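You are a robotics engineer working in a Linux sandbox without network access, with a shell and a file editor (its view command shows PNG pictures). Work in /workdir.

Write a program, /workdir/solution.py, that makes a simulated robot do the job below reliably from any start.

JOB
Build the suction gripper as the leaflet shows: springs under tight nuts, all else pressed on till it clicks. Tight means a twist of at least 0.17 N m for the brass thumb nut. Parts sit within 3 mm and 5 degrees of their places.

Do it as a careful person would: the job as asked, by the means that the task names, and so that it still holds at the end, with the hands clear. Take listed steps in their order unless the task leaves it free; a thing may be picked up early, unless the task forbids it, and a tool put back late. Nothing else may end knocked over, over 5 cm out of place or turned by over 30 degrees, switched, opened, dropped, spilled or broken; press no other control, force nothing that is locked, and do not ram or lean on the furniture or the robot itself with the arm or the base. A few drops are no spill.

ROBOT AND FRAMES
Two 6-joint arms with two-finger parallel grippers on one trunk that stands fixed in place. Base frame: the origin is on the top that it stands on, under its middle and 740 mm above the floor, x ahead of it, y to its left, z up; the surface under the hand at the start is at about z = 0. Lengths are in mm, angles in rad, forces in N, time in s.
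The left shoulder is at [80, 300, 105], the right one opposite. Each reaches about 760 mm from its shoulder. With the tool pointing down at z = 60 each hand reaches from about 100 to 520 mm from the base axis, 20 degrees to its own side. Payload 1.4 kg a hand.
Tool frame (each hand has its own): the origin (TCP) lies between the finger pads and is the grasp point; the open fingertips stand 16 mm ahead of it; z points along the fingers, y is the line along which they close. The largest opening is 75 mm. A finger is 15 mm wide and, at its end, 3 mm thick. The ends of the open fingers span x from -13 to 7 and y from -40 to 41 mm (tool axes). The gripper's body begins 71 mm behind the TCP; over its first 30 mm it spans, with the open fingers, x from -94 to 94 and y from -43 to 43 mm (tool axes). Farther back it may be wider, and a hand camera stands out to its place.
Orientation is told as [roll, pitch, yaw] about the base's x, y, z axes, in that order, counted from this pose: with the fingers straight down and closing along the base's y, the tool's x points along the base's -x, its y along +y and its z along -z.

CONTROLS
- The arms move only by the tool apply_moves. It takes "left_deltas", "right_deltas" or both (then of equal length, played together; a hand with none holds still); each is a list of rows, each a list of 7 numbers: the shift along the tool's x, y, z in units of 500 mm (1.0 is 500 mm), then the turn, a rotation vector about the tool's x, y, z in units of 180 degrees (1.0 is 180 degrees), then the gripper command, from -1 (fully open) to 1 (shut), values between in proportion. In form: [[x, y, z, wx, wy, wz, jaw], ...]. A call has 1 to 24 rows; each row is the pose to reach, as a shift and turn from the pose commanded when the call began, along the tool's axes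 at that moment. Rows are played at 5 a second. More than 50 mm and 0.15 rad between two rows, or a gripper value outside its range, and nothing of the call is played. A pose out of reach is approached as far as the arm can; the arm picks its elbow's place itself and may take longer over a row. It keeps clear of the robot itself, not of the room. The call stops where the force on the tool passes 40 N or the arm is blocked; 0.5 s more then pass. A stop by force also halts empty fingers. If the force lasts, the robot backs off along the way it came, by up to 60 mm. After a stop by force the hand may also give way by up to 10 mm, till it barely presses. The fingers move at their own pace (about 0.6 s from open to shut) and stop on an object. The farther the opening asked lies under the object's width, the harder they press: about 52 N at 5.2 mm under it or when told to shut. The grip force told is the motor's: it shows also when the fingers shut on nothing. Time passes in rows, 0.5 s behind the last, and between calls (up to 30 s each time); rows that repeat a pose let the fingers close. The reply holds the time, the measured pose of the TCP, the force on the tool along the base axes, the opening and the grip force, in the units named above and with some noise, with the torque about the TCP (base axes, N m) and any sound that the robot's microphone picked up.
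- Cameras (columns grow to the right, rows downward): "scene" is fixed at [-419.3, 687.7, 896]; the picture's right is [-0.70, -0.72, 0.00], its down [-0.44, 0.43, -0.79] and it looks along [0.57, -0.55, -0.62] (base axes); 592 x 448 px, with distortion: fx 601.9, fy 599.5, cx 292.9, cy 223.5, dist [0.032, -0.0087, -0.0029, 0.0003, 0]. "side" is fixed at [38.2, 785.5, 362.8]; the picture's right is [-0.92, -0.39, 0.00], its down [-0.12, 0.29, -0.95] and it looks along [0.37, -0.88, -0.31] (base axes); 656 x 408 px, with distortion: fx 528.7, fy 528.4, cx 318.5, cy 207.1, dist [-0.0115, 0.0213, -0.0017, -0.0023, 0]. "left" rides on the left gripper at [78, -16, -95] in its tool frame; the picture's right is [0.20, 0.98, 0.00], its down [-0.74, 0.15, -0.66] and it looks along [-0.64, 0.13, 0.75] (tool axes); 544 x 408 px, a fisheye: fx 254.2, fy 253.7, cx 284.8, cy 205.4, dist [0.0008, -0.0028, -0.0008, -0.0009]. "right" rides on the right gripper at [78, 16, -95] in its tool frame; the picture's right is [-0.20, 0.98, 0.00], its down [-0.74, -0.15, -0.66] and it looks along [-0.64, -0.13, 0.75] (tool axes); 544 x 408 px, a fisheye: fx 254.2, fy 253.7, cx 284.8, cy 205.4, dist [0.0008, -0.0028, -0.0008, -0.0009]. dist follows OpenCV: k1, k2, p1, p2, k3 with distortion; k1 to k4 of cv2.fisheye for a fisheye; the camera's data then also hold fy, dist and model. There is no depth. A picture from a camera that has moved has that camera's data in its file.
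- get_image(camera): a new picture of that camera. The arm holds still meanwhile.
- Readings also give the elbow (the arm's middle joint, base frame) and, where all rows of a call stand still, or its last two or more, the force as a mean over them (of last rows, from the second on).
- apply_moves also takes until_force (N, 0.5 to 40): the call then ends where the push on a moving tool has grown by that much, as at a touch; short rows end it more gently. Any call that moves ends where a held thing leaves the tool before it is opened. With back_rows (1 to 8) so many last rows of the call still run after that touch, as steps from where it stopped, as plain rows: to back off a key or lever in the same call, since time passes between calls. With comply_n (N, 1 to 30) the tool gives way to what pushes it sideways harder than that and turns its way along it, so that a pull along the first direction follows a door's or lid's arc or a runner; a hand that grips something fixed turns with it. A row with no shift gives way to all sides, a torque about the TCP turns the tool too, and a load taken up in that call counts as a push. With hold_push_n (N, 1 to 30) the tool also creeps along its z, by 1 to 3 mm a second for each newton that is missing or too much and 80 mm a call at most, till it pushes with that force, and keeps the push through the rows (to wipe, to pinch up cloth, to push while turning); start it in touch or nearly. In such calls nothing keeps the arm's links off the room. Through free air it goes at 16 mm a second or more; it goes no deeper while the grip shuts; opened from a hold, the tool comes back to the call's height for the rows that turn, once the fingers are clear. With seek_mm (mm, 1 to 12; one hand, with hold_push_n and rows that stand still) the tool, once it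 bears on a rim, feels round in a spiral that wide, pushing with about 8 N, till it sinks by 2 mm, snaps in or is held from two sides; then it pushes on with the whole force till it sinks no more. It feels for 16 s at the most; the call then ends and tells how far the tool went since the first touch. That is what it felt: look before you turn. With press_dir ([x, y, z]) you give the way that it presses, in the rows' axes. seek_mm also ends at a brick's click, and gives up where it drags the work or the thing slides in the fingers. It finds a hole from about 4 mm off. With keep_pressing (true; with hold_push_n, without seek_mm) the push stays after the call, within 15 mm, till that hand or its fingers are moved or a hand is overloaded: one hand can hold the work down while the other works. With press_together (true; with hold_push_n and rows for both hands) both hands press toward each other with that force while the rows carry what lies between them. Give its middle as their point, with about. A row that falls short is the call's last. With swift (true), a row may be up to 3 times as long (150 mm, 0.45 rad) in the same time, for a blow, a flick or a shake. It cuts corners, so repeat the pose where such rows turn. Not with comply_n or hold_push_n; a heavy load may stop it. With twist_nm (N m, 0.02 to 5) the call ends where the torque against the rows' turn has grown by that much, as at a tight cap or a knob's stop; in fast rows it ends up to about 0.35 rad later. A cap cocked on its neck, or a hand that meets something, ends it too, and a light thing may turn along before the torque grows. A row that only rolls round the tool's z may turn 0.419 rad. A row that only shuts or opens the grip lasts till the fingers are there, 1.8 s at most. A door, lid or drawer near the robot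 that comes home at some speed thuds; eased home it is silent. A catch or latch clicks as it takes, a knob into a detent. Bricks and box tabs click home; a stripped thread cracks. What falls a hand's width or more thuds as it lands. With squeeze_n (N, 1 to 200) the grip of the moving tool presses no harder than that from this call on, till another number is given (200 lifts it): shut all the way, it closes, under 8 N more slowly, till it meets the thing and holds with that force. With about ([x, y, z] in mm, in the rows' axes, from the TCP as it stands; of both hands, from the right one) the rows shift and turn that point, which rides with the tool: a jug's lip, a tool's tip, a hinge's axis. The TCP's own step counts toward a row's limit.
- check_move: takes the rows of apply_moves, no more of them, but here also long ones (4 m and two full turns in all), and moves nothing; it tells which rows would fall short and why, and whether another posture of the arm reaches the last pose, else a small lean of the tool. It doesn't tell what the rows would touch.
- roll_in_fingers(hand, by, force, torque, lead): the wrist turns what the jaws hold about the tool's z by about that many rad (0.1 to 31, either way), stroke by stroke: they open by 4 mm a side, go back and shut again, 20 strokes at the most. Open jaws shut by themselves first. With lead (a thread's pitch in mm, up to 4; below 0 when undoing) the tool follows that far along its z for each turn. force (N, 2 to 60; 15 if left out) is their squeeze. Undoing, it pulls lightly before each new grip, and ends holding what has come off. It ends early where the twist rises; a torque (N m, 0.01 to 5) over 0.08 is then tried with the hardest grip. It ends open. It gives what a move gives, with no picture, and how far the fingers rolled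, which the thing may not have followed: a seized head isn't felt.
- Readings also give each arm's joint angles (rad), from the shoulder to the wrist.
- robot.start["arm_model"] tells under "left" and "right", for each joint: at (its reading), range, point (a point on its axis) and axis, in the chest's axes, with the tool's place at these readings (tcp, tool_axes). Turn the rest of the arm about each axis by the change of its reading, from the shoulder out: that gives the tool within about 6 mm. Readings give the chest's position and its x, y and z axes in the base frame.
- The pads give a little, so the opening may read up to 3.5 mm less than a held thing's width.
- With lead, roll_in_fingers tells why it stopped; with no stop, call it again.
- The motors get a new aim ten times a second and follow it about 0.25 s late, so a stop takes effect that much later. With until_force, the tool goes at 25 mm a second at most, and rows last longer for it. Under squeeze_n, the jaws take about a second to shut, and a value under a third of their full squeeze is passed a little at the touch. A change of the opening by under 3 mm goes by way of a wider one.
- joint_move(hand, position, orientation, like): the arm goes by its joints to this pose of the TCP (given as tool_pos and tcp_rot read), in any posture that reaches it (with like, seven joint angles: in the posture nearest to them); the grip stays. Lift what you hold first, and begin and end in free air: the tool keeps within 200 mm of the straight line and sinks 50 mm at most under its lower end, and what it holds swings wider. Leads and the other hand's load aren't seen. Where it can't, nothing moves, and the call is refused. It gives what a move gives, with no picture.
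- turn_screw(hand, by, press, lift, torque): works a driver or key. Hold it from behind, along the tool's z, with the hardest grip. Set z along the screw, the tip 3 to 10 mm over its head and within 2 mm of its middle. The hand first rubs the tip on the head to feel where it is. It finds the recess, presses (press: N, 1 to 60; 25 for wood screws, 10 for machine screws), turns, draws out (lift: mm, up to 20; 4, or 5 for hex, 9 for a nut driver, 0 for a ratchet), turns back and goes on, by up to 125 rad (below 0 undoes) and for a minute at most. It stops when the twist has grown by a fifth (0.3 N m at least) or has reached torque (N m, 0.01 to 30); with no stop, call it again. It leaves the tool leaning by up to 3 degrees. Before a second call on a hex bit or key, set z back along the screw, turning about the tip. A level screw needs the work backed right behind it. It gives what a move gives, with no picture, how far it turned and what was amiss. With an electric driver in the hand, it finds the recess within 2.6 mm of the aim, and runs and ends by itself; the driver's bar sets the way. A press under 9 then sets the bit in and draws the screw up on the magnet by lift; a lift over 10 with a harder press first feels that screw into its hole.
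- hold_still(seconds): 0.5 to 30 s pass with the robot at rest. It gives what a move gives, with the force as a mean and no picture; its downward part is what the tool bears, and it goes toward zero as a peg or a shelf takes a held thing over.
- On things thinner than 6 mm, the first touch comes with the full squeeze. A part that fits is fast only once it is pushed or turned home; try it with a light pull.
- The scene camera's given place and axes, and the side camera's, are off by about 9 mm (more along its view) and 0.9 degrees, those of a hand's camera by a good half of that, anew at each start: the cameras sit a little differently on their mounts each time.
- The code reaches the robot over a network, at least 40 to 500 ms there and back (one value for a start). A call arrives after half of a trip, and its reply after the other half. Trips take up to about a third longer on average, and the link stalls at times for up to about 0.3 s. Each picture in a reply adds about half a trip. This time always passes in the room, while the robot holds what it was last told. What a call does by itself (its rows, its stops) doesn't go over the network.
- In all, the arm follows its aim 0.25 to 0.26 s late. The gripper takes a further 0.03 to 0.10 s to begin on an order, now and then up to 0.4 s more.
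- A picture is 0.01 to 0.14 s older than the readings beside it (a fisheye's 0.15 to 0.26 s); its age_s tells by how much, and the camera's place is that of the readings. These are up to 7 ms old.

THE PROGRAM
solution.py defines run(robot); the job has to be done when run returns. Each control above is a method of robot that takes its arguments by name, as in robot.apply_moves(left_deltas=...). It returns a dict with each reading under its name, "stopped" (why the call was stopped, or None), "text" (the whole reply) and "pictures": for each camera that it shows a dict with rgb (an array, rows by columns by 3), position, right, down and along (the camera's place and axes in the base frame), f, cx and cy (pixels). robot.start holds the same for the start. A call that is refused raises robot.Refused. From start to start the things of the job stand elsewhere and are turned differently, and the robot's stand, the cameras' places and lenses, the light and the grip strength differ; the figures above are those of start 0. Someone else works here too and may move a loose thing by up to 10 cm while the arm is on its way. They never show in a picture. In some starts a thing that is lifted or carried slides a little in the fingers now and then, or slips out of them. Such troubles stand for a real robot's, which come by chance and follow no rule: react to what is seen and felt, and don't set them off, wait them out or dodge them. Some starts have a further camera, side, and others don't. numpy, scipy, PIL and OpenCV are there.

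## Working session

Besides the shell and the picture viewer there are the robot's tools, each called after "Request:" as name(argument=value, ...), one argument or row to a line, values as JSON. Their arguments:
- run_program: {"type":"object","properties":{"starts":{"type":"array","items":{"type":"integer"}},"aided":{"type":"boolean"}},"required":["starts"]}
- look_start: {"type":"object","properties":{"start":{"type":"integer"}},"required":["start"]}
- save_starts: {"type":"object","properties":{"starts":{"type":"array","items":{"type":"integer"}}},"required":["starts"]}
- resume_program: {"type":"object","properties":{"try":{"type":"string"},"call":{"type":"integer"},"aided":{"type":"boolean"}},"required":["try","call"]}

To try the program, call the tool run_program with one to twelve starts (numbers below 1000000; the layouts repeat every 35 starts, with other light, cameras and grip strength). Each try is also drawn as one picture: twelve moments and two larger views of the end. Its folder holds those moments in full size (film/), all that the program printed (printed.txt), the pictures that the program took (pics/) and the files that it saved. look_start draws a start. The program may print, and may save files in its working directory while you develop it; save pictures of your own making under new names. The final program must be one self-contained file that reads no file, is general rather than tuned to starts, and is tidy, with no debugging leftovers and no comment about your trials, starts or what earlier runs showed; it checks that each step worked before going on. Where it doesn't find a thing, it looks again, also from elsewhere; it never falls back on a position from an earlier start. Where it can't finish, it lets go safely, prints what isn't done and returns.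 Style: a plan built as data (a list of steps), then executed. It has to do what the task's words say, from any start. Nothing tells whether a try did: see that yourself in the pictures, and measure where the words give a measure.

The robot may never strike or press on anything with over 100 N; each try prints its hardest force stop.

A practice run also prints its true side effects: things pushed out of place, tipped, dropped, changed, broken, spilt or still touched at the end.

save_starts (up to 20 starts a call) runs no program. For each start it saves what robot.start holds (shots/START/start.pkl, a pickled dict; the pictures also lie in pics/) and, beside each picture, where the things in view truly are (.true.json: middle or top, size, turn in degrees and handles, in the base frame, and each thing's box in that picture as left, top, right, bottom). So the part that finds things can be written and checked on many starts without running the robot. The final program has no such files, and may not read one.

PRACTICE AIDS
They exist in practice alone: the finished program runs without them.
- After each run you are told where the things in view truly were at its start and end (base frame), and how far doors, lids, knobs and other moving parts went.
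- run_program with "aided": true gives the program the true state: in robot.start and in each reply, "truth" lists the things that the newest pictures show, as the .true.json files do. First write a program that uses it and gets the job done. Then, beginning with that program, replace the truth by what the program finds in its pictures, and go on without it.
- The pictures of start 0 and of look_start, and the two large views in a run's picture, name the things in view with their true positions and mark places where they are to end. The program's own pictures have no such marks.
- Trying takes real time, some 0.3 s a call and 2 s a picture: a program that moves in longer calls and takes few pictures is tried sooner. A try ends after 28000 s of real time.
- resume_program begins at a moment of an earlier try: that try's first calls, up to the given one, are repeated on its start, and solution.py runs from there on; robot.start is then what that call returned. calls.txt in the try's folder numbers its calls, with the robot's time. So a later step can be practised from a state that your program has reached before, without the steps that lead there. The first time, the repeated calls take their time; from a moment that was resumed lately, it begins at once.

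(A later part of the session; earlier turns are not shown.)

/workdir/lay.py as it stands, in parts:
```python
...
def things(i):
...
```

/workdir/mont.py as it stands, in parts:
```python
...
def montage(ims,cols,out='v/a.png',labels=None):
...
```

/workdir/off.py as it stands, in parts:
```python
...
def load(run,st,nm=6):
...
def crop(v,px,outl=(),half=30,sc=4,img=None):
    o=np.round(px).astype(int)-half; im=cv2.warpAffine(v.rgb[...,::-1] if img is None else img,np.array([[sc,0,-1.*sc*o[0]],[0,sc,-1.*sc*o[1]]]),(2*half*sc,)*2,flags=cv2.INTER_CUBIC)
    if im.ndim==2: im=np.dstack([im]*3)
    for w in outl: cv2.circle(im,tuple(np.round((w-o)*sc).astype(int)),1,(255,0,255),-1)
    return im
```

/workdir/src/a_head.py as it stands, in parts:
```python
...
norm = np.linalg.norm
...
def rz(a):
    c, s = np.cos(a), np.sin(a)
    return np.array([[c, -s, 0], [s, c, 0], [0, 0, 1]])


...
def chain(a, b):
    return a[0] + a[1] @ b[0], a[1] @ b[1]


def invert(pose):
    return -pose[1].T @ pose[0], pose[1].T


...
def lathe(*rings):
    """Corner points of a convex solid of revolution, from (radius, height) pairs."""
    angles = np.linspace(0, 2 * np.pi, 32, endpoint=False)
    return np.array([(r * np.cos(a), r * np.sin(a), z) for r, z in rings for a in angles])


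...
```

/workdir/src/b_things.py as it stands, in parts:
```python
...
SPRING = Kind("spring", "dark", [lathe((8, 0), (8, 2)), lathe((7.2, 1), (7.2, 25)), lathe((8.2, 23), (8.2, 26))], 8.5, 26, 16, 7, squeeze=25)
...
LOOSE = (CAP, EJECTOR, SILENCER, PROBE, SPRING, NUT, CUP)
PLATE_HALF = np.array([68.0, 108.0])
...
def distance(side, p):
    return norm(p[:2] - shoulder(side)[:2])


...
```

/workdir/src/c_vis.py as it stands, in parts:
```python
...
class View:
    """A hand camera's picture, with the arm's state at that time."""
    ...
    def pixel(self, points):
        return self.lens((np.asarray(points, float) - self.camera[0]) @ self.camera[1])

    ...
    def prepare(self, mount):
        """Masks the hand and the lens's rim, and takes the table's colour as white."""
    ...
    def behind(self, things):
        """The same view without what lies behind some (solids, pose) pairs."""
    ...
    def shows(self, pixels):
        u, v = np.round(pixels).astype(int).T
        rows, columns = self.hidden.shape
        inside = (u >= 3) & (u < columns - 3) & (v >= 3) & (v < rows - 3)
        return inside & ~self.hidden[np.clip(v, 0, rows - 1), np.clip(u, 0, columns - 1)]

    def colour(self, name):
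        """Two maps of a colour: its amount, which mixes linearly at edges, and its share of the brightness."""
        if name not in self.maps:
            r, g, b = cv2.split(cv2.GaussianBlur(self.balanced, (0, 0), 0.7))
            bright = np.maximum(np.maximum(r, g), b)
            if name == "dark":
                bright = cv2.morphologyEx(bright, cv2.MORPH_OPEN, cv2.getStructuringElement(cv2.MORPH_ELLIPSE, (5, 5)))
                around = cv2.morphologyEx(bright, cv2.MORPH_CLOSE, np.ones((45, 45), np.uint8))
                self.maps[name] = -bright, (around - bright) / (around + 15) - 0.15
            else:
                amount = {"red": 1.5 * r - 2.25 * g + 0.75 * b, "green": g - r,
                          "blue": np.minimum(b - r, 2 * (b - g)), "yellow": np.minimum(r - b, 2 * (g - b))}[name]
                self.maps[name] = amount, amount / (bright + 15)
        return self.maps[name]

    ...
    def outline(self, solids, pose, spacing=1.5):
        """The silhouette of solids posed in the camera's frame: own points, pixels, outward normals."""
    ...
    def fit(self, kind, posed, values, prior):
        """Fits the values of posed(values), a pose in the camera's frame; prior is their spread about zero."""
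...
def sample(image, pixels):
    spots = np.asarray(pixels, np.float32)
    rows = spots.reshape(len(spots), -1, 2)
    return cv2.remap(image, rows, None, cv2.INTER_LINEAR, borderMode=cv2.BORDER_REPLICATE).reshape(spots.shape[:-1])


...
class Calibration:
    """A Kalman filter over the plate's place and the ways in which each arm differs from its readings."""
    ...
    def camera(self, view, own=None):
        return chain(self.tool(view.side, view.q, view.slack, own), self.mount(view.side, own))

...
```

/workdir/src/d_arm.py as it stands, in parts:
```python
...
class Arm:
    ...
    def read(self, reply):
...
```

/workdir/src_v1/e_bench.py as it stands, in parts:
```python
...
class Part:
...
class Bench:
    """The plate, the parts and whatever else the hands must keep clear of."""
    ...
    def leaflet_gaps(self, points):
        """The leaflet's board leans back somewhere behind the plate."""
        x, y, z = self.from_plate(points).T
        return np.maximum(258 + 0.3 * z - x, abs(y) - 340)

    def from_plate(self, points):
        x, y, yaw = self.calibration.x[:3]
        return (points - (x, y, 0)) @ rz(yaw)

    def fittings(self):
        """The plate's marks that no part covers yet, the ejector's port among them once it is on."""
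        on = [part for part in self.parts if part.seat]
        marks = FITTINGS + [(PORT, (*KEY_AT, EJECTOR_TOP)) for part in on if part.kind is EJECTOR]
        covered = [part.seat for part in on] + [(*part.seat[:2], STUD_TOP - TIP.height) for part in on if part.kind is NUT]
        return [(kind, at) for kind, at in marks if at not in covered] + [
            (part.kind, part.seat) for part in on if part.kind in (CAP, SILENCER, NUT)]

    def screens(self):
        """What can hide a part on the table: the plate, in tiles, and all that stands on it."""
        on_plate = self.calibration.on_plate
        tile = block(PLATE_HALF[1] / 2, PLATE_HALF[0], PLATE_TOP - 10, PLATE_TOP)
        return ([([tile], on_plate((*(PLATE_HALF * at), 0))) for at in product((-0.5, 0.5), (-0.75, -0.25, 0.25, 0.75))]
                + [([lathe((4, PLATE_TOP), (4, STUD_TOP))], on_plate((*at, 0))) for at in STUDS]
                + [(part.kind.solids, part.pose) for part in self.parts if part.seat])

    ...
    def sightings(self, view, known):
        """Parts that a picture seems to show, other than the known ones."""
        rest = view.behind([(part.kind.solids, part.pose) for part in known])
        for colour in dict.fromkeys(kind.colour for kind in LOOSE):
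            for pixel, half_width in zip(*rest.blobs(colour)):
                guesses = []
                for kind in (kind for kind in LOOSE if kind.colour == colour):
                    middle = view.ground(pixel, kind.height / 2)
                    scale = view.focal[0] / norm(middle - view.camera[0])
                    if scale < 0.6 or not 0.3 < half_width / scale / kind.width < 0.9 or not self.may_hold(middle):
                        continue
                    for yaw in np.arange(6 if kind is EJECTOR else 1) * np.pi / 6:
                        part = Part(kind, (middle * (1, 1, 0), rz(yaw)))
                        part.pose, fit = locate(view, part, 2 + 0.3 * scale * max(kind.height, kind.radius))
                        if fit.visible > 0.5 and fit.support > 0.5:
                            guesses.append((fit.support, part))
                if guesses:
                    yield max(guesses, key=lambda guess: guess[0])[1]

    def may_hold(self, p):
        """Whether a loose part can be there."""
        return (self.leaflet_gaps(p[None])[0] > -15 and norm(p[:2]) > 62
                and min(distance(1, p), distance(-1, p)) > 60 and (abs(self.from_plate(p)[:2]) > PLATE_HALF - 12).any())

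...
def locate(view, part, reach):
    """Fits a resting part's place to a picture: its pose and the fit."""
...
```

```bash
cd /workdir && cat src/f_plan.py
```

```text
# ---------------------------------------------------------------- choosing grasps

@dataclass(frozen=True)
class Step:
    """One part of the leaflet: what goes where on the plate, over a pin how long, and how it is made fast."""
    kind: Kind
    seat: tuple
    pin: float
    fasten: str

    def __str__(self):
        return f"{self.kind.name} at ({self.seat[0]}, {self.seat[1]}) on the plate"


@dataclass
class Carry:
    """A way to take a part from where it is to a goal."""
    cost: float
    arm: Arm
    part: Part
    grasp: tuple      # the tool's pose
    width: float
    opening: float
    goal: tuple       # the part's pose
    final: bool


def pinch_pose(kind, p, yaw, lean, forward_by=0.0):
    """The tool's pose that holds a part standing at p."""
    R = attitude(yaw, lean)
    return p + (kind.pinch + 4 * abs(np.sin(lean))) * UP - R @ (forward_by - 1.5, 0, FINGER_END), R


class Planner:
    LEANS = (0.1, 0.0, 0.2, 0.3, -0.15, 0.4, -0.3, 0.5, -0.45, 0.6, 0.7, 0.8)
    SPINS = sorted(np.linspace(-2.2, 2.2, 23), key=abs)
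    RELAY_COST = 2.5

    def __init__(self, bench, arms):
        self.bench, self.arms = bench, arms
        self.failed = []    # tool poses that did not work out

    def cost(self, arm, pose, opening, posts, rise):
        """How awkward it is to come straight down to a pose from rise above it."""
        if joint_room(inverse(pose, arm.side)) < -0.15:
            return np.inf
        q = arm.joints(pose, 1)
        room = min(joint_room(q), joint_room(arm.joints(raised(pose, rise), 1)))
        if room < 0.05:
            return np.inf
        points = hand_points(opening, arm.side) @ pose[1].T + pose[0]
        clear = min(self.bench.gaps(points, posts).min(), body_room(q, arm.side, opening) + 4, points[60:, 2].min())
        if clear < 1.5:
            return np.inf
        tried = sum(norm(p - pose[0]) < 25 and norm(turn_of(R.T @ pose[1])) < 0.3 for p, R in self.failed)
        return (max(10 - clear, 0) ** 2 / 12 + 5 * max(0.15 - room, 0) + 4 * tried
                + max(10 - self.bench.leaflet_gaps(points).min(), 0) / 5
                + max(distance(arm.side, pose[0]) - 420, 0) / 200)

    def holds(self, arm, kind, pose, lean, posts, rise, spare):
        """The best way to hold a standing part, for each of its widths: width -> (cost, yaw, tool pose, opening)."""
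        p, R = pose
        ahead, own = heading(arm.side, p), np.arctan2(R[1, 0], R[0, 0])
        if kind is EJECTOR:
            ways = [(wrap(own + k * np.pi / 2 - ahead), 50 if k % 2 else kind.width) for k in range(4)]
        else:
            ways = [(spin, kind.width) for spin in self.SPINS]
        best = {}
        for spin, width in ways:
            for penalty, extra, forward_by in ((0, spare, 0), (0.8, 11, 0), (1.3, 11, 4)):
                penalty += 0.15 * spin ** 2 + 0.5 * (width > kind.width)
                if penalty < best.get(width, (np.inf,))[0]:
                    tool, opening = pinch_pose(kind, p, ahead + spin, lean, forward_by), min(width + extra, FULL_GAP)
                    cost = penalty + self.cost(arm, tool, opening, posts, rise)
                    if cost < best.get(width, (np.inf,))[0]:
                        best[width] = cost, ahead + spin, tool, opening
        return best

    def carry(self, arm, part, goal, rise, final, limit=np.inf):
        """The best way for an arm to take a standing part to a goal, if one costs less than limit."""
        if max(distance(arm.side, part.pose[0]), distance(arm.side, goal[0])) > 680:
            return None
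        posts, best = self.bench.posts(part), None
        for lean in self.LEANS:
            leaning = (10 if final else 5) * (lean - 0.1) ** 2
            if leaning >= limit:
                continue
            puts = self.holds(arm, part.kind, goal, lean, posts, rise, 14)
            takes = puts and self.holds(arm, part.kind, part.pose, lean, posts, part.kind.height, 20)
            for width in puts.keys() & takes.keys():
                (take, yaw, grasp, opening), (put, new_yaw, _, _) = takes[width], puts[width]
                if leaning + take + put < limit:
                    limit = leaning + take + put
                    best = Carry(limit, arm, part, grasp, width, opening, (goal[0], rz(new_yaw - yaw) @ part.pose[1]), final)
        return best

    def free_spots(self, part, sides, near):
        """Places on the table with room around them that suit the given arms, the best first."""
        spots = np.array(list(product(range(130, 500, 15), range(-480, 481, 15), (0,))), float)
        room = np.minimum(self.bench.gaps(spots, self.bench.posts(part)), self.bench.leaflet_gaps(spots) - 40)
        cost = np.maximum(75 - room, 0) ** 2 + norm(spots - near, axis=1)
        for side in sides:
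            far = norm((spots - shoulder(side))[:, :2], axis=1)
            cost += 0.2 * np.maximum(far - 380, 0) ** 2 + np.maximum(240 - far, 0) ** 2
        chosen = []
        for spot in spots[np.argsort(cost)[:150]]:
            if all(norm(spot - other) > 40 for other in chosen):
                chosen.append(spot)
        return chosen[:4]

    def relay(self, arm, part, taker, limit):
        """The best way to set a part down where the taker can pick it up easily."""
        for spot in self.free_spots(part, {arm.side, taker.side}, part.pose[0]):
            way = self.carry(arm, part, (spot, rz(heading(taker.side, spot))), part.kind.height, False, limit)
            if way:
                return way
        return None

    def choose(self, step, parts):
        """The next carry for a step: straight to its seat or, if that is much harder, by way of the table."""
        seat, best = self.bench.calibration.on_plate(step.seat), None
        for arm, part in product(self.arms, parts):
            best = self.carry(arm, part, seat, step.pin + 14, True, best.cost if best else np.inf) or best
        taker = min(self.arms, key=lambda arm: distance(arm.side, seat[0]))
        for arm, part in product(self.arms, parts):
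            extra = self.RELAY_COST * (1 + 3 * part.relays)
            if not best or best.cost > extra:
                way = self.relay(arm, part, taker, best.cost - extra if best else np.inf)
                if way:
                    best, way.cost = way, way.cost + extra
        return best

    def stroke(self, step, nut):
        """The arm and the joint readings for the longest clockwise stroke round a nut on its stud."""
        posts, p, ways = self.bench.posts(nut), nut.pose[0], []
        for arm, lean in product(self.arms, (0.2, 0.1, 0.3)):
            poses = [pinch_pose(NUT, p, heading(arm.side, p) + spin, lean) for spin in np.linspace(1.8, -1.8, 11)]
            costs = [self.cost(arm, pose, NUT.width + 20, posts, 0) for pose in poses]
            for first, last in product(range(11), repeat=2):
                if last > first + 1:
                    ways.append((last - first - max(costs[first:last + 1]) - abs(lean - 0.2), arm, poses[first:last + 1]))
        worth, arm, poses = max(ways, key=lambda way: way[0])
        if worth == -np.inf:
            raise Trouble("no arm can turn the nut")
        return arm, [arm.joints(pose) for pose in poses]


def leaflet_steps(bench):
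    """The leaflet as a list. Of like seats, those far from the parts come first, while there is most choice."""
    def each(kind, places, height, pin, fasten):
        parts = [part.middle for part in bench.loose(kind)]
        steps = [Step(kind, (*at, height), pin, fasten) for at in places]
        return sorted(steps, key=lambda s: -sum(abs(p[1] - bench.calibration.on_plate(s.seat)[0][1]) for p in parts))

    return (each(CAP, PORTS, PLATE_TOP, PORT.height, "press")
            + each(EJECTOR, [KEY_AT], PLATE_TOP, KEY.height, "press")
            + each(SILENCER, [KEY_AT], EJECTOR_TOP, PORT.height, "press")
            + each(PROBE, [PEG_AT], PLATE_TOP, PEG.height, "press")
            + each(SPRING, STUDS, PLATE_TOP, STUD_TOP - PLATE_TOP, "lower")
            + each(NUT, STUDS, SPRING_TOP, STUD_TOP - SPRING_TOP, "screw")
            + each(CUP, STUDS, STUD_TOP - TIP.height, TIP.height, "press"))
```

```bash
cd /workdir && cat src/g_work.py
```

```text
# ---------------------------------------------------------------- the work

class Builder:
    # Places to look from: heading towards the middle of the bench, distance from the arm's base, height.
    SURVEY = ((-0.15, 380, 180), (0.45, 380, 180), (1.0, 380, 180), (1.15, 190, 175), (0.1, 190, 175),
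              (-0.95, 190, 175), (-0.7, 380, 180))
    PARKED = (-0.7, 250, 175)
    # Places to look at the plate from: forward and sideways of its middle, height, spin.
    STUDY = ((-10, 30, 160, -1.2), (20, -40, 165, -0.4), (-60, 30, 165, 0), (30, 20, 160, 0.4), (-10, -30, 160, 1.2))

    def __init__(self, robot):
        self.calibration = Calibration({1: read_mount(robot.start, "left"), -1: read_mount(robot.start, "right")})
        self.bench = Bench(self.calibration)
        self.sounds = Counter()
        self.arms = [Arm(robot, side, self.calibration, self.sounds) for side in (1, -1)]
        self.planner = Planner(self.bench, self.arms)
        self.arm = None       # the one at work
        self.held = None      # the part in its fingers
        self.grip = None      # that part's pose in the tool's frame

    # ------------------------------------------------------------ looking

    def use(self, arm):
        """Parks the arm that is at work, unless it is the one to go on with."""
        if self.arm not in (None, arm):
            self.arm.travel(self.lookout(*self.PARKED))
        self.arm = arm

    def lookout(self, inward, far, height, spin=0.0):
        outward = rz(-self.arm.side * inward)
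        return shoulder(self.arm.side) * (1, 1, 0) + outward @ (far, 0, height), outward @ attitude(spin, 0)

    def overlook(self, target, ahead, aside, height, spin):
        """Brings the camera over a place, as far as the arm reaches."""
        side = self.arm.side
        p = target + rz(heading(side, target)) @ (ahead, aside, 0)
        self.arm.travel(self.lookout(-side * heading(side, p), np.clip(distance(side, p), 170, 480), height, spin))

    def take_in(self, view):
        """Places a picture's camera, correcting the calibration by the fittings in view."""
        view.prepare(self.calibration.mount(view.side))
        view.camera = self.calibration.camera(view)
        screens = [(self.held.kind.solids, chain(self.arm.pose, self.grip))] if self.held else []
        self.calibration.observe(view.behind(screens), self.bench.fittings())
        view.camera = self.calibration.camera(view)
        return view

    def look(self):
        return self.take_in(self.arm.look())

    def survey(self):
        """Finds the cameras' mounts, the plate, the arms' errors and the loose parts."""
        views = []
        for arm in self.arms:
            self.use(arm)
            own = []
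            for place in self.SURVEY:
                arm.travel(self.lookout(*place))
                own.append(arm.look())
            self.calibration.set_mount(arm.side, *fit_mount(own, self.calibration.mounts[arm.side]))
            views += own
        self.find_plate(views)
        for view in views:
            self.take_in(view)
        for arm in reversed(self.arms):
            self.use(arm)
            for place in self.STUDY:
                self.overlook(self.calibration.on_plate((0, 0, 0))[0], *place)
                views.append(self.look())
        for view in views:
            view.camera = self.calibration.camera(view)
        self.bench.update(views)

    def find_plate(self, views):
        for retry, (inward, far, arm) in enumerate(product((0.7, 0.2, 1.0, 0.45), (300, 400), self.arms)):
            guesses = []
            for view in views:
                view.prepare(self.calibration.mount(view.side))
                view.camera = self.calibration.camera(view)
                guesses += self.bench.guess_plate(view)
            agreeing, place = max(guesses, key=lambda guess: guess[0], default=(0, None))
            if agreeing >= 5:
                self.calibration.x[:3] = place
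                return
            self.use(arm)
            arm.travel(self.lookout(inward, far, 165))
            views = [arm.look()]
        raise Trouble("the gripper plate was not found")

    def search(self, kind, count, near):
        """Looks round, beginning near a place, until so many loose parts of a kind are known."""
        arms = sorted(self.arms, key=lambda arm: distance(arm.side, near) - 150 * (arm is self.arm))
        rounds = [(arms[0], True)] + [(arm, False) for arm in arms]
        for arm, close in rounds:
            if len(self.bench.loose(kind)) >= count:
                return
            self.use(arm)
            views = []
            for place in self.STUDY[::2] if close else self.SURVEY:
                self.overlook(near, *place) if close else arm.travel(self.lookout(*place))
                views.append(self.look())
            self.bench.update(views)

    # ------------------------------------------------------------ picking up and setting down

    def pick(self, carry):
        arm, part = carry.arm, carry.part
        self.use(arm)
        planned = part.pose
        arm.opening = carry.opening
        arm.travel(raised(carry.grasp, PROBE.height + 28 - carry.grasp[0][2]))
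        self.bench.update([self.look()])
        grasp = chain(part.pose, chain(invert(planned), carry.grasp))
        if part not in self.bench.parts or self.planner.cost(arm, grasp, carry.opening, self.bench.posts(part), 0) == np.inf:
            raise Trouble(f"things round the {part.kind.name} are not as they were seen")
        arm.settle(raised(grasp, part.kind.height - part.kind.pinch + 5), 2.5)
        arm.settle(grasp, 1.8, 10)
        pose, fit = locate(self.look().behind(self.bench.screens()), part, 10)
        if fit.support > 0.45:
            part.pose = pose
        arm.set_opening(0, 5, squeeze_n=part.kind.squeeze)
        if abs(arm.gap + 1 - carry.width) > 4:
            self.planner.failed.append(grasp)
            raise Trouble(f"the fingers closed to {arm.gap} mm on the {part.kind.name}")
        self.held, self.grip = part, centred(chain(invert(arm.pose), part.pose), part.kind)
        self.check_grip(self.look())
        p, R = arm.pose
        arm.glide((p + 30 * UP + self.bench.off_plate(part), R), 10)

    def check_grip(self, view=None):
        """Checks that the part is still between the fingers, and where."""
        kind = self.held.kind
        if self.arm.gap < 0.6 * kind.width:
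            self.bench.parts.remove(self.held)
            self.held = None
            raise Trouble(f"the {kind.name} has slipped out of the fingers")

    def release(self):
        arm = self.arm
        arm.play([arm.q])
        arm.set_opening(min(arm.gap + 15, FULL_GAP))
        self.held = None

    def rise(self):
        self.arm.glide(raised(self.arm.pose, max(STUD_TOP + 45 - self.arm.pose[0][2], 5)), 15)

    def set_down(self, goal):
        arm, part = self.arm, self.held
        arm.travel(self.holding(goal, 25))
        self.check_grip(self.look())
        arm.glide(self.holding(goal, -2), 8)
        part.pose = chain(arm.pose, self.grip)[0] * (1, 1, 0), goal[1]
        part.relays += 1
        self.release()

    # ------------------------------------------------------------ putting parts on

    def holding(self, goal, height, offset=(0, 0)):
        """The tool's pose that has the held part at some height over a goal."""
        return chain((goal[0] + (*offset, height), goal[1]), invert(self.grip))

    def off(self, goal):
        """Where the held part is, counted from a goal."""
        return chain(self.arm.pose, self.grip)[0] - goal[0]

    def push(self, goal, first, last, wiggle=0.0):
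        """Presses the held part down with a growing force, wiggling it to help it over an edge. Returns its height."""
        off = self.off(goal)
        q = self.arm.joints(self.holding(goal, off[2] - 1, off[:2]))
        forces = [wiggle * np.sin(k * np.pi / 3) * rz(self.arm.reply["t"] + 0.26 * k)[:, 0] - force * UP
                  for k, force in enumerate(np.linspace(first, last, 13 if wiggle else 3))]
        self.arm.play([q + self.arm.strain(q, self.grip[0], force) for force in forces + forces[-1:] * 2])
        self.check_grip()
        return self.off(goal)[2]

    def dab(self, step, goal, fasten):
        """Dabs the held part around the top of its pin until fasten, which goes on from there, succeeds."""
        arm, misses, bias = self.arm, [], np.zeros(2)
        arm.travel(self.holding(goal, step.pin + 16))
        self.check_grip(self.look())
        top = step.pin
        for _ in range(24):
            offset = likeliest_offset(misses)
            arm.follow([arm.joints(self.holding(goal, top + height, offset - bias)) for height in (7, 7, 4, 1.5, -1)])
            landed = self.off(goal)[:2]
            bias += 0.3 * (landed - offset)
            height = self.push(goal, 3, 9, 2.2)
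            if fasten(goal, top, height):
                return
            misses.append(landed)
            top = max(step.pin, height)
        raise Trouble(f"the {step.kind.name} did not go over its pin")

    def loose_fits(self):
        """How many of the parts that were pressed on are not clicked home."""
        pressed = sum(part.seat is not None and part.kind not in (SPRING, NUT) for part in self.bench.parts)
        return pressed - self.sounds["snap"] + self.sounds["pop"]

    def press(self, step, goal):
        """Presses the held part on till it clicks."""
        snaps = self.sounds["snap"]

        def fasten(goal, top, height):
            for sunk, forces in ((1.3, (9, 15)), (2.5, (10, 18, 3.0)), (6.0, (18, 26))):
                if self.sounds["snap"] == snaps and height < top - sunk:
                    height = self.push(goal, *forces)
            return self.sounds["snap"] > snaps

        self.dab(step, goal, fasten)
        self.leave(step, goal)

    def lower(self, step, goal, end=2.0):
        """Slides the held part down its stud, past the shoulder under the stud's tip."""
        def fasten(goal, top, height):
            for sunk in (1.3, 4, 5, 5):
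                if top - TIP.height - 3.5 < height < top - sunk:
                    height = self.push(goal, 3, 9, 3.5)
            if height > top - 5:
                return False
            if height < top - TIP.height - 3.5:
                self.arm.glide(self.holding(goal, end, self.off(goal)[:2]), 7)
            return True

        self.dab(step, goal, fasten)
        self.leave(step, goal)

    def leave(self, step, goal):
        self.held.pose, self.held.seat = goal, step.seat
        self.release()

    def screw(self, step, goal):
        """Turns a nut down, stroke by stroke. The squeeze is such that the fingers slide once it is well tight."""
        nut = self.held
        self.lower(step, goal, THREAD_LENGTH)
        arm, stroke = self.planner.stroke(step, nut)
        self.use(arm)
        arm.opening = NUT.width + 20
        arm.travel(self.calibration.tool(arm.side, stroke[0], 0))
        for count in range(40):
            arm.opening = 0
            arm.follow([arm.q] * 3 + stroke[1:], 3, -2 * UP, swift=True, squeeze_n=32)
            twist = arm.twist
            if twist > 0.26:
                self.release()
                return
            arm.opening = NUT.width + 20
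            arm.follow([arm.q] * 2 + stroke[-2::-1], 1, swift=True)
        raise Trouble("the nut did not come tight")

    def inspect(self, part):
        view = self.look()
        pixel, fit = view.spot(part.kind, part.pose, 8)
        return pixel - view.pixel(part.middle), fit.support, fit.visible

    def recover(self, carry):
        """Gets the hand free and clear after trouble."""
        if self.held:
            self.set_down(carry.part.pose)
        else:
            self.release()
        place = self.arm.pose[0]
        self.rise()
        self.bench.update([self.look()])
        return place

    def do(self, step, count):
        place = self.calibration.on_plate(step.seat)[0]
        for _ in range(5):
            self.search(step.kind, 1, place)
            carry = self.planner.choose(step, self.bench.loose(step.kind))
            if not carry:
                raise Trouble(f"no {step.kind.name} within reach")
            try:
                self.pick(carry)
                if not carry.final:
                    self.set_down(carry.goal)
                    continue
                getattr(self, step.fasten)(step, carry.goal)
                self.rise()
                self.inspect(carry.part)
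                return
            except Trouble as trouble:
                self.report(trouble)
                place = self.recover(carry)
        raise Trouble("too many attempts")

    def report(self, trouble):
        print(trouble)


def centred(grip, kind):
    """A part's pose in the tool's frame once the closing fingers have squared it."""
    p, R = grip
    axis = R[:, 2] * (1, 0, 1) / np.hypot(R[0, 2], R[2, 2])
    square = np.array([np.cross((0, 1, 0), axis), (0, 1, 0), axis]).T
    spin = np.arctan2(*(square.T @ R)[1::-1, 0])
    return p * (1, 0, 1), square @ rz(spin - (wrap(spin, np.pi / 2) if kind is EJECTOR else 0))


def likeliest_offset(misses):
    """Where a hole most likely is, given the offsets at which it was not."""
    grid = np.mgrid[-5:5.1:0.25, -5:5.1:0.25].reshape(2, -1).T
    odds = np.exp(-(grid ** 2).sum(1) / (2 * 1.1 ** 2)) + 0.03 * np.exp(-(grid ** 2).sum(1) / (2 * 2.5 ** 2))
    for miss in misses:
        odds *= 1 - 0.95 * np.exp(-((grid - miss) ** 2).sum(1) / (2 * 0.9 ** 2))
    return grid[cv2.GaussianBlur(odds.reshape(41, 41), (0, 0), 3).argmax()]
```

```bash
cd /workdir && cat mk.sh devhead.py dev.py m1.py off.py; head -c 600 devplates.py; cat mont.py
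```

```text
cat src/*.py devplates.py devhead.py dev.py "$@" > solution.py; python3 -m py_compile solution.py
import signal, time, pickle, sys, traceback
np.set_printoptions(precision=2,suppress=True,linewidth=220)
OUT=None
def say(*a):
    global OUT
    if OUT is None: OUT=open('out.txt','w')
    print(*a,file=OUT,flush=True)
class Watchdog(BaseException): pass
def _alarm(*a): raise Watchdog()
def watchdog(n):
    try: signal.signal(signal.SIGALRM,_alarm); signal.alarm(n)
    except Exception as e: say('no watchdog',e)
_read=Arm.read
def _r(s,r):
    _read(s,r)
    s.extra=[l for l in r['text'].split('\n') if not l.startswith(('t:','left_','right_','chest','left joints','right joints'))]
Arm.read=_r
def show(s,tag=''):
    r=s.reply
    say('  ',tag,s.name[0],r['t'],'p',s.pose[0].round(1),'lag',((s.aim-s.q)*1000).round().astype(int),'F',s.force,'M',r[s.name+'_moment'],'gap',s.gap,r[s.name+'_finger_force'],r['stopped'] or '',s.extra or '')
_play=Arm.play
MOVES=[]
def _p(s,aims,**o):
    _play(s,aims,**o); show(s,sys._getframe(1).f_code.co_name[:6]+str(len(aims))); MOVES.append(dict(side=s.side,aim=s.aim,q=s.q,F=s.force,M=s.reply[s.name+'_moment'],gap=s.gap,fr=s.friction.copy(),t=s.reply['t']))
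Arm.play=_p
_regain=Arm.regain
def _rg(s,*a):
    show(s,'before regain'); _regain(s,*a); show(s,'regain')
Arm.regain=_rg
VIEWS=[]; TRUTH=[None]; T0=time.time()
def _look(s):
    r=s.robot.get_image(camera=s.name); s.listen(r); v=View(r['pictures'][s.name],s.side,s.q,s.slack,s.gap); v.truth=TRUTH[0]=r.get('truth'); v.n=len(VIEWS)
    if 'heard' in r['text']: say('   IMG',r['text'][-60:])
    f=sys._getframe(1); tag=[]
    for _ in range(4):
        tag.append('%s'%f.f_code.co_name); f=f.f_back
    tag=[t for t in tag if t not in('look','w')][0]; b=B[0]
    pic=dict(r['pictures'][s.name]); pic['rgb']=cv2.imencode('.png',pic['rgb'])[1]
    VIEWS.append(dict(pic=pic,side=s.side,q=s.q,slack=s.slack,gap=s.gap,truth=v.truth,tag=tag,move=len(MOVES),held=b.held and b.held.kind.name,grip=b.grip,parts=[(p.kind.name,p.pose,p.seat) for p in b.bench.parts]))
    return v
Arm.look=_look
_obs=Calibration.observe
def _o(s,v,f):
    b=s.tool(v.side,v.q,v.slack)[0]; r=_obs(s,v,f)
    if s is B[0].calibration:
        say('look',v.n,VIEWS[v.n]['tag'],len(r),s.tool(v.side,v.q,v.slack)[0]-b); VIEWS[v.n].update(camera=v.camera,mount=s.mount(v.side),plate=s.x[:3].copy())
    return r
Calibration.observe=_o
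def true_of(p):
    """estimated world point -> true frame, by way of the plate"""
    return B[0].bench.from_plate(p)+np.r_[PL[0],0] if PL[0] is not None else p
def nearest(kind,p):
    c=[t for t in TRUTH[0] or [] if t['name']==kind.name]
    if c:
        t=min(c,key=lambda t:norm(np.array(t['centre'])-true_of(p))); return 'true-est',np.array(t['centre'])-true_of(p),'tilt',t['tilt'],'yaw',t['yaw']
    return ()
def trace(cls,name,after=None,quiet=False):
    f=getattr(cls,name)
    def w(s,*a,**k):
        if not quiet: say('>>',name,*[x for x in a if isinstance(x,(Step,int,float,str,Trouble))],'%.0fs cpu %.0f'%(time.time()-T0,time.process_time()))
        r=f(s,*a,**k)
        if after: after(s,r,*a)
        return r
    setattr(cls,name,w)
def _map(s,r,*a):
    say('plate',s.calibration.x[:3],PL[0])
    for sg in(1,-1): o=s.calibration.own(sg); say(sg,o[:6]*57.3,o[6:9],o[20:23])
    TRUTH[0]=ROBOT[0].start.get('truth')
    for p in s.bench.parts: say('  map',p.kind.name,p.pose[0].round(),*nearest(p.kind,p.middle))
    say('COUNT',[len(s.bench.loose(k)) for k in LOOSE])
def _grip(s,r,*a):
    if s.held and a:
        p,R=chain(s.arm.pose,s.grip); say('grip',s.held.kind.name,s.grip[0],'tilt %.1f'%np.degrees(np.arccos(min(1,R[2,2]))),*nearest(s.held.kind,p+R[:,2]*s.held.kind.height/2),r)
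def _carry(s,c,*a):
    if c: say('carry',c.arm.name,c.part.kind.name,c.part.pose[0],'cost %.1f lean %.2f'%(c.cost,np.arcsin(-c.grasp[1][2,0])),c.opening,c.goal[0],c.final)
B=[None]; PL=[None]; ROBOT=[None]
trace(Builder,'survey',_map); trace(Builder,'check_grip',_grip,True); trace(Planner,'choose',_carry,True)
trace(Builder,'push',lambda s,r,*a:say('push',a[1:],'from',FROM[0],'off',s.off(a[0])),True)
trace(Builder,'inspect',lambda s,r,p,*a:say('inspect',p.kind.name,r,*nearest(p.kind,p.middle)),True)
for n in('do','pick','set_down','press','lower','screw','report','recover'): trace(Builder,n)
FROM=[None]; _push=Builder.push
def _pu(s,g,*a):
    FROM[0]=s.off(g); return _push(s,g,*a)
Builder.push=_pu
_init=Builder.__init__
def _i(s,robot):
    B[0]=s; ROBOT[0]=robot; _init(s,robot)
    if robot.start.get('truth'): PL[0]=np.array(devplate(robot.start['truth']))
Builder.__init__=_i
def run(robot):
    watchdog(WATCH)
    try: main(robot)
    except BaseException: say(traceback.format_exc())
    finally: pickle.dump(VIEWS,open('views.pkl','wb')); pickle.dump(MOVES,open('moves.pkl','wb')); say('END %.0fs cpu %.0f'%(time.time()-T0,time.process_time()))
WATCH=2400
def main(robot):
    b=Builder(robot); b.survey()
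    for step in leaflet_steps(b.bench):
        try: b.do(step,1); say('DONE',step,dict(b.sounds),b.loose_fits())
        except Trouble as e:
            say('FAILED',step,e)
    b.use(None); say([a.friction for a in b.arms])
import os,pickle,time,sys
exec(''.join(open('src/'+f).read() for f in sorted(os.listdir('src'))))
import lay,devplates
from mont import montage
np.set_printoptions(precision=2,suppress=True,linewidth=220)
def load(run,st,nm=6):
    s0=pickle.load(open(f'shots/{st}/start.pkl','rb')); cal=Calibration({1:read_mount(s0,'left'),-1:read_mount(s0,'right')}); V=[]
    for e in pickle.load(open(f'runs/{run}/views.pkl','rb')):
        v=View(e['pic'],e['side'],e['q'],e['slack'],e['gap']); v.tag=e['tag']; v.truth=e['truth']; V.append(v)
    for sg in(1,-1):
        vs=[v for v in V if v.side==sg and v.gap>74][:nm]
        if vs: cal.set_mount(sg,*fit_mount(vs,cal.mounts[sg]))
    cal.x[:2]=devplates.devplate(lay.things(st)); cal.P[:3,:3]=np.diag([.01,.01,1e-8])
    for v in V: v.prepare(cal.mount(v.side)); v.camera=cal.camera(v)
    return cal,V
def crop(v,px,outl=(),half=30,sc=4,img=None):
    o=np.round(px).astype(int)-half; im=cv2.warpAffine(v.rgb[...,::-1] if img is None else img,np.array([[sc,0,-1.*sc*o[0]],[0,sc,-1.*sc*o[1]]]),(2*half*sc,)*2,flags=cv2.INTER_CUBIC)
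    if im.ndim==2: im=np.dstack([im]*3)
    for w in outl: cv2.circle(im,tuple(np.round((w-o)*sc).astype(int)),1,(255,0,255),-1)
    return im
PLATES={(267, 346): (340, -50), (320, 276): (340, -50), (400, 302): (340, -50), (439, 155): (340, 50), (507, -246): (340, -250), (439, -8): (290, 0), (300, 405): (340, 50), (217, 140): (290, -100), (451, -221): (340, -250), (185, 418): (340, 50), (384, 25): (340, -150), (272, 550): (340, 150), (462, 134): (340, -50), (419, 7): (290, -50), (212, 128): (290, 0), (270, 161): (290, -100), (462, 41): (340, 50), (447, 21): (340, -100), (420, 236): (340, 50), (549, 56): (340, 50), (299, 386): (340, 50), (569, 367): (340, 50), (275, 336): (290, 0), (461, -252): (340, -150), (460, 45): (340, -150), (20import sys,cv2,numpy as np,os
def montage(ims,cols,out='v/a.png',labels=None):
    h=max(i.shape[0] for i in ims); w=max(i.shape[1] for i in ims)
    rows=(len(ims)+cols-1)//cols
    M=np.zeros((rows*h,cols*w,3),np.uint8)
    for k,i in enumerate(ims):
        if i.ndim==2: i=np.dstack([i]*3)
        i=np.ascontiguousarray(i)
        if labels: cv2.putText(i,str(labels[k]),(2,12),0,.45,(255,0,255),1)
        M[k//cols*h:k//cols*h+i.shape[0],k%cols*w:k%cols*w+i.shape[1]]=i
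    cv2.imwrite(out,M)
if __name__=='__main__':
    cols=int(sys.argv[1]); sc=float(sys.argv[2]); fs=sys.argv[3:]
    crop=None
    if ',' in fs[0]: crop=[int(x) for x in fs.pop(0).split(',')]
    ims=[cv2.imread(f) for f in fs]
    if crop: ims=[i[crop[1]:crop[3],crop[0]:crop[2]] for i in ims]
    montage([cv2.resize(i,None,fx=sc,fy=sc,interpolation=cv2.INTER_CUBIC if sc>1 else cv2.INTER_AREA) for i in ims],cols,labels=[os.path.basename(f)[:-4] for f in fs])
```

```bash
cd /workdir && for d in runs/024*; do echo $d; grep 'map spring\|COUNT\|plate' $d/out.txt; done; cat lay.py; tail -c 400 devplates.py
```

```text
runs/024_start1
plate [339.61 -50.98   0.01] [340 -50]
  map spring [583. 121.   0.] true-est [-0.03 -2.94  0.  ] tilt 0 yaw 143.0
  map spring [280.  67.   0.] true-est [-0.81 -0.29  0.  ] tilt 0 yaw 86.0
  map spring [ 436. -118.    0.] true-est [0.43 0.05 0.  ] tilt 0 yaw 51.0
  map spring [464. 209.  -0.] true-est [ 0.27 -1.16  0.  ] tilt 0 yaw 15.0
  map spring [200. 655.   0.] true-est [ 261.47 -449.12    0.  ] tilt 0 yaw 15.0
COUNT [2, 1, 1, 1, 5, 4, 4]
>> do blanking cap at (50, 0) on the plate 1 92s cpu 5
    arm.glide((p + 30 * UP + self.bench.off_plate(part), R), 10)
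AttributeError: 'Bench' object has no attribute 'off_plate'
runs/024_start2
plate [338.92 -49.59  -0.  ] [340 -50]
  map spring [329. 165.   0.] true-est [0.56 0.09 0.  ] tilt 0 yaw 88.0
  map spring [326. 229.   0.] true-est [ 1.29  0.43 -0.  ] tilt 0 yaw -128.0
  map spring [393. 109.   0.] true-est [-0.56  0.04 -0.  ] tilt 0 yaw 73.0
  map spring [411. 407.   0.] true-est [-2.04 -1.12 -0.  ] tilt 0 yaw -8.0
  map spring [112. 662.  -0.] true-est [ 296.97 -255.64    0.  ] tilt 0 yaw -8.0
COUNT [2, 1, 1, 1, 5, 4, 4]
>> do blanking cap at (-50, 0) on the plate 1 85s cpu 5
    arm.glide((p + 30 * UP + self.bench.off_plate(part), R), 10)
AttributeError: 'Bench' object has no attribute 'off_plate'
runs/024_start3
plate [338.11  49.83   0.01] [340  50]
  map spring [460. 330.   0.] true-est [-0.05  1.13 -0.  ] tilt 0 yaw -118.0
  map spring [450. -50.   0.] true-est [0.69 0.62 0.  ] tilt 0 yaw 41.0
  map spring [180. 349.   0.] true-est [-0.34 -0.14 -0.  ] tilt 0 yaw -113.0
  map spring [510. 181.   0.] true-est [-0.05 -2.34  0.  ] tilt 0 yaw 89.0
COUNT [2, 1, 1, 1, 4, 4, 4]
>> do blanking cap at (50, 0) on the plate 1 91s cpu 5
    arm.glide((p + 30 * UP + self.bench.off_plate(part), R), 10)
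AttributeError: 'Bench' object has no attribute 'off_plate'
runs/024_start4
plate [ 340.86 -250.16    0.  ] [ 340 -250]
  map spring [ 479. -132.   -0.] true-est [-0.2  -0.52  0.  ] tilt 0 yaw -5.0
  map spring [250. 121.   0.] true-est [ 2.86 -0.04 -0.  ] tilt 0 yaw 144.0
  map spring [183.  71.  -0.] true-est [ 2.76 -0.37  0.  ] tilt 0 yaw -165.0
  map spring [411. 141.   0.] true-est [ 2.52 -1.46  0.  ] tilt 0 yaw 112.0
  map spring [137. 454.   0.] true-est [ 115.57 -333.2     0.  ] tilt 0 yaw 144.0
  map spring [116. 534.  -0.] true-est [ 136.47 -412.88    0.  ] tilt 0 yaw 144.0
  map spring [  89. -391.    0.] true-est [389.89 259.18   0.  ] tilt 0 yaw -5.0
COUNT [2, 1, 1, 1, 7, 4, 4]
>> do blanking cap at (50, 0) on the plate 1 119s cpu 6
    arm.glide((p + 30 * UP + self.bench.off_plate(part), R), 10)
AttributeError: 'Bench' object has no attribute 'off_plate'
import json,glob,pickle,numpy as np,cv2
def things(i):
    out={}
    for f in glob.glob(f'shots/{i}/pics/*.true.json'):
        d=json.load(open(f))
        for t in d['things']:
            out[(t['name'],tuple(t.get('centre',t.get('top',[0]))))]=t
        extra=[k for k in d if k not in('things','time_s')]
        if extra: print(extra)
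    return list(out.values())
if __name__=='__main__':
    col={'spring':(0,0,0),'vacuum ejector':(255,0,0),'silencer':(0,140,255),'box probe':(0,220,220),'blanking cap':(0,0,255),'brass thumb nut':(30,90,130),'suction cup':(0,160,0)}
    im=np.full((800,1400,3),255,np.uint8)
    for i in range(35):
        T=things(i)
        P=np.array([t['centre'][:2] for t in T]); D=np.linalg.norm(P[:,None]-P[None],axis=2)+np.eye(len(P))*1e3
        s=pickle.load(open(f'shots/{i}/start.pkl','rb'))
        print(i,len(T),set(t['name'] for t in T)-set(col),'mind',D.min().round(),[t['yaw'] for t in T if 'ejec' in t['name']],max(t['tilt'] for t in T),list(s['pictures']),s['left_tool_pos'],s['pictures']['left']['f'],s['pictures']['left']['cx'],s['pictures']['left']['cy'],s['pictures']['left']['rgb'].shape, s['chest position'])
        for t in T:
            x,y,z=t['centre']; cv2.circle(im,(int(700-y),int(750-x)),5,col.get(t['name'],(255,0,255)),-1)
    for x in range(0,701,100): cv2.line(im,(0,750-x),(1400,750-x),(200,200,200)); cv2.putText(im,str(x),(0,750-x),0,.5,(0,0,0))
    for y in range(-600,601,100): cv2.line(im,(700-y,0),(700-y,800),(200,200,200)); cv2.putText(im,str(y),(700-y,790),0,.5,(0,0,0))
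    cv2.imwrite('v/a.png',im)
203, -169): (340, -150), (133, 170): (340, 50), (515, -28): (340, -250), (446, 39): (340, -50), (457, -114): (340, -150), (468, 234): (340, -100), (349, -29): (290, 100), (508, 32): (340, -50), (503, -188): (340, -50), (467, -12): (340, -150)}
def devplate(truth):
    c=[t for t in truth if 'ejec' in t['name']][0]['centre']
    return PLATES[min(PLATES,key=lambda k:abs(k[0]-c[0])+abs(k[1]-c[1]))]
```

View /workdir/start0/pics/000_scene.png

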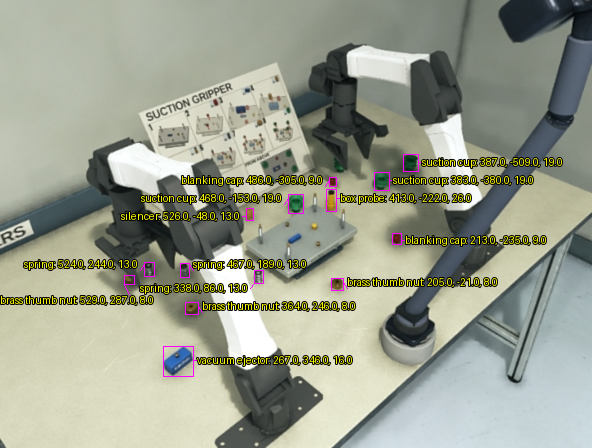

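```bash
cd /workdir && cat >> off.py <<'EOF'
def load2(run):
    import glob
    V=[]
    for n,e in enumerate(pickle.load(open(glob.glob(f'runs/{run}*/views.pkl')[0],'rb'))):
        if 'camera' not in e: continue
        pic=dict(e['pic']); pic['rgb']=cv2.imdecode(pic['rgb'],1)
        v=View(pic,e['side'],e['q'],e['slack'],e['gap']); v.e=e; v.n=n; v.tag=e['tag']; v.truth=e['truth']; v.camera=e['camera']; v.mount=e['mount']; V.append(v)
    return V
class FakeCal:
    def __init__(s,pl): s.x=np.array(pl)
    on_plate=Calibration.on_plate
EOF
cat > t21.py <<'EOF'
from off import *
ims=[];lab=[]
for run,ps in (('024_start1',[(200,655),(280,67)]),('024_start2',[(112,662),(411,407)]),('024_start4',[(137,454),(116,534),(89,-391),(183,71)])):
    V=load2(run)[:24]
    for v in V: v.prepare(v.mount)
    for p in ps:
        part=Part(SPRING,(np.array([*p,0.]),np.eye(3)))
        vs=sorted([v for v in V if v.shows(v.pixel(part.middle))],key=lambda v:norm(part.middle-v.camera[0]))[:4]
        for k in range(4):
            if k>=len(vs): ims.append(np.zeros((10,10,3),np.uint8)); lab.append(''); continue
            v=vs[k]; far=norm(part.middle-v.camera[0]); pose,fit=locate(v,part,2+6*254/far)
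            o=v.outline(SPRING.solids,chain(invert(v.camera),pose),4)[1]
            ims.append(crop(v,v.pixel(part.middle),o,20,4)); lab.append('%d %d %.2f %.2f'%(p[0],far,fit.support,fit.visible))
montage(ims,8,labels=lab)
EOF
timeout 300 python3 t21.py
```

```text
(no output)
```

View /workdir/v/a.png

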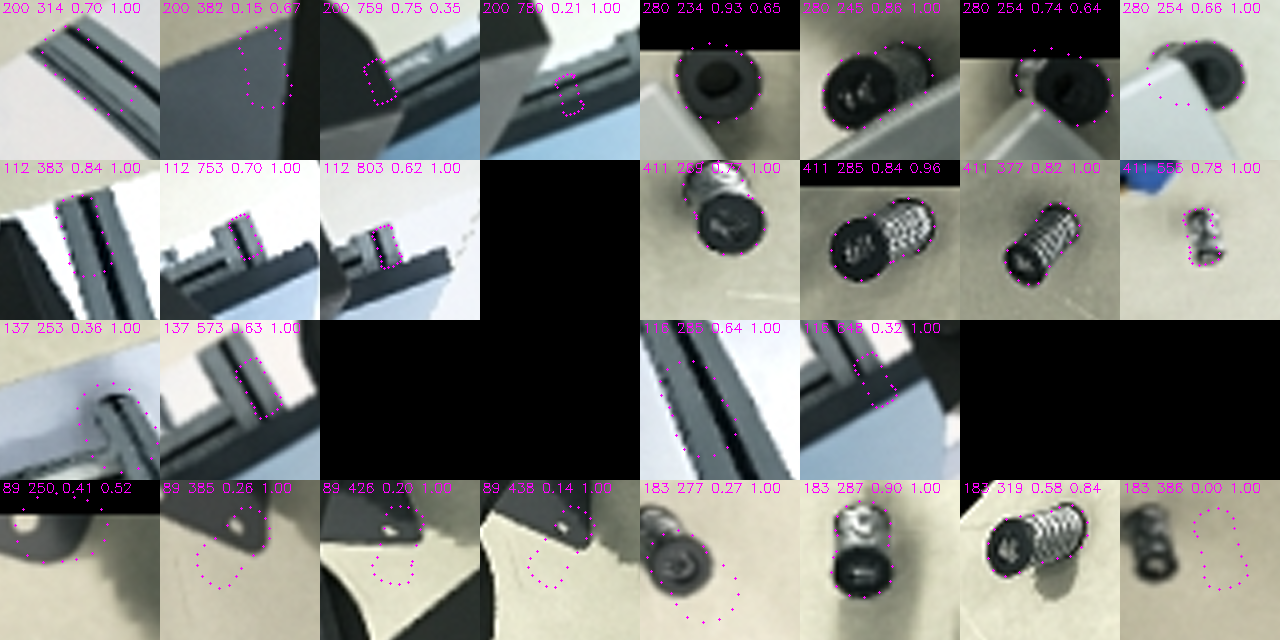

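```bash
cd /workdir && cat > t21.py <<'EOF'
from off import *
for run,ps in (('024_start1',[(200,655)]),('024_start2',[(112,662)]),('024_start3',[]),('024_start4',[(137,454),(116,534),(89,-391)])):
    V=load2(run); parts=V[24].e['parts']; V=V[:24]
    for v in V: v.prepare(v.mount)
    b=Bench(FakeCal(V[-1].e['plate'])); V=[v.behind(b.screens()) for v in V]
    for name,pose,_ in parts:
        kind=[k for k in LOOSE if k.name==name][0]; part=Part(kind,pose); out=[]
        for v in sorted([v for v in V if v.shows(v.pixel(part.middle))],key=lambda v:norm(part.middle-v.camera[0]))[:6]:
            if norm(part.middle-v.camera[0])>440: continue
            ring=v.pixel(lathe((kind.radius+22,0))+part.middle); ring=ring[v.shows(ring)]
            if len(ring)<4: continue
            r,g,bb=[sample(c,ring) for c in cv2.split(v.balanced)]
            out.append(np.median((bb-r)/(bb+15)))
        print(run,name,pose[0].round(),np.array(out))
import numpy as np
m=[]
for i in range(35):
    for t in lay.things(i):
        x,y,_=t['centre']; m.append((max(abs(x-60)-36,abs(abs(y)-300)-100),i,x,y))
print(sorted(m)[:8])
EOF
timeout 300 python3 t21.py | grep 'spring\|^\[\|cap'
```

```text
024_start1 blanking cap [ 201. -226.    0.] [ 0.    0.02 -0.03 -0.03 -0.02 -0.02]
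024_start1 blanking cap [ 604. -368.    0.] [-0.   -0.01 -0.  ]
024_start1 spring [583. 121.   0.] [ 0.   -0.   -0.   -0.   -0.01 -0.04]
024_start1 spring [280.  67.   0.] [ 0.    0.02  0.01  0.02 -0.01  0.  ]
024_start1 spring [ 436. -118.    0.] [ 0.04 -0.05 -0.03 -0.01 -0.02  0.02]
024_start1 spring [464. 209.  -0.] [ 0.01 -0.01  0.   -0.   -0.02 -0.01]
024_start1 spring [200. 655.   0.] [0.11 0.26]
024_start2 blanking cap [ 284. -367.   -0.] [ 0.    0.03 -0.   -0.02]
024_start2 blanking cap [ 508. -295.    0.] [-0.01 -0.01 -0.02 -0.02  0.   -0.03]
024_start2 spring [329. 165.   0.] [ 0.01 -0.01 -0.01  0.   -0.01 -0.  ]
024_start2 spring [326. 229.   0.] [ 0.   -0.   -0.01  0.01]
024_start2 spring [393. 109.   0.] [ 0.    0.01  0.01 -0.01  0.   -0.04]
024_start2 spring [411. 407.   0.] [ 0.01 -0.01  0.01]
024_start2 spring [112. 662.  -0.] [0.11]
024_start3 blanking cap [ 418. -255.   -0.] [ 0.01  0.   -0.   -0.02 -0.01 -0.01]
024_start3 blanking cap [ 239. -281.    0.] [-0.    0.01  0.04  0.04  0.03]
024_start3 spring [460. 330.   0.] [-0.    0.   -0.    0.   -0.01 -0.02]
024_start3 spring [450. -50.   0.] [-0.01 -0.02 -0.    0.05  0.04 -0.02]
024_start3 spring [180. 349.   0.] [0.01 0.01 0.01]
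024_start3 spring [510. 181.   0.] [-0.   -0.   -0.   -0.01 -0.01 -0.  ]
024_start4 blanking cap [ 322. -595.    0.] [ 0.    0.   -0.   -0.01]
024_start4 spring [ 479. -132.   -0.] [-0.01 -0.01 -0.01  0.   -0.   -0.01]
024_start4 blanking cap [ 404. -720.   -0.] [-0.01]
024_start4 spring [250. 121.   0.] [ 0.01 -0.01  0.01 -0.  ]
024_start4 spring [183.  71.  -0.] [ 0.01  0.    0.01 -0.  ]
024_start4 spring [411. 141.   0.] [-0.    0.   -0.01 -0.    0.01  0.01]
024_start4 spring [137. 454.   0.] [0.18]
024_start4 spring [116. 534.  -0.] [0.17]
024_start4 spring [  89. -391.    0.] [0.01 0.01 0.01 0.01]
[(22.0, 31, 118.0, -206.0), (28.0, 13, 124.0, -215.0), (37.0, 26, 133.0, 170.0), (42.0, 17, 138.0, 187.0), (44.0, 7, 140.0, -413.0), (50.0, 22, 146.0, -421.0), (64.0, 8, 160.0, -439.0), (67.0, 7, 92.0, -133.0)]
```

```bash
cd /workdir && python3 - <<'EOF'
import re
p='src/e_bench.py'; s=open(p).read()
s=s.replace('''    def fittings(self):''','''    def off_plate(self, part):
        """A sideways shift that keeps a part clear of the plate's edge as it is lifted."""
        local = self.from_plate(part.middle)[:2]
        away = local - np.clip(local, -PLATE_HALF, PLATE_HALF)
        need = np.clip(part.kind.radius + 8 - norm(away), 0, 8)
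        return rz(self.calibration.x[2]) @ (*away, 0) * need / (norm(away) + 1e-9)

    def fittings(self):''')
s=s.replace('''                        if fit.visible > 0.5 and fit.support > 0.5:
                            guesses''','''                        if fit.visible > 0.5 and fit.support > 0.5 and view.has_table_round(part):
                            guesses''')
s=s.replace('''        return (self.leaflet_gaps(p[None])[0] > -15 and norm(p[:2]) > 62
                and min(distance(1, p), distance(-1, p)) > 60 and (abs(self.from_plate(p)[:2]) > PLATE_HALF - 12).any())''','''        under_arm = abs(p[0] - 60) < 45 and abs(abs(p[1]) - 300) < 110
        under_plate = (abs(self.from_plate(p)[:2]) < PLATE_HALF - 12).all()
        return self.leaflet_gaps(p[None])[0] > -15 and norm(p[:2]) > 62 and not under_arm and not under_plate''')
open(p,'w').write(s)
p='src/c_vis.py'; s=open(p).read()
s=s.replace('''    def colour(self, name):''','''    def has_table_round(self, part):
        """Whether a part's surroundings have the table's tint; the floor is bluer."""
        ring = self.pixel(part.middle + lathe((part.kind.radius + 22, 0)))
        ring = ring[self.shows(ring)]
        if len(ring) < 4:
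            return False
        red, _, blue = (sample(channel, ring) for channel in cv2.split(self.balanced))
        return np.median((blue - red) / (blue + 15)) < 0.075

    def colour(self, name):''')
open(p,'w').write(s)
EOF
sh mk.sh m1.py
```

```text
(no output)
```

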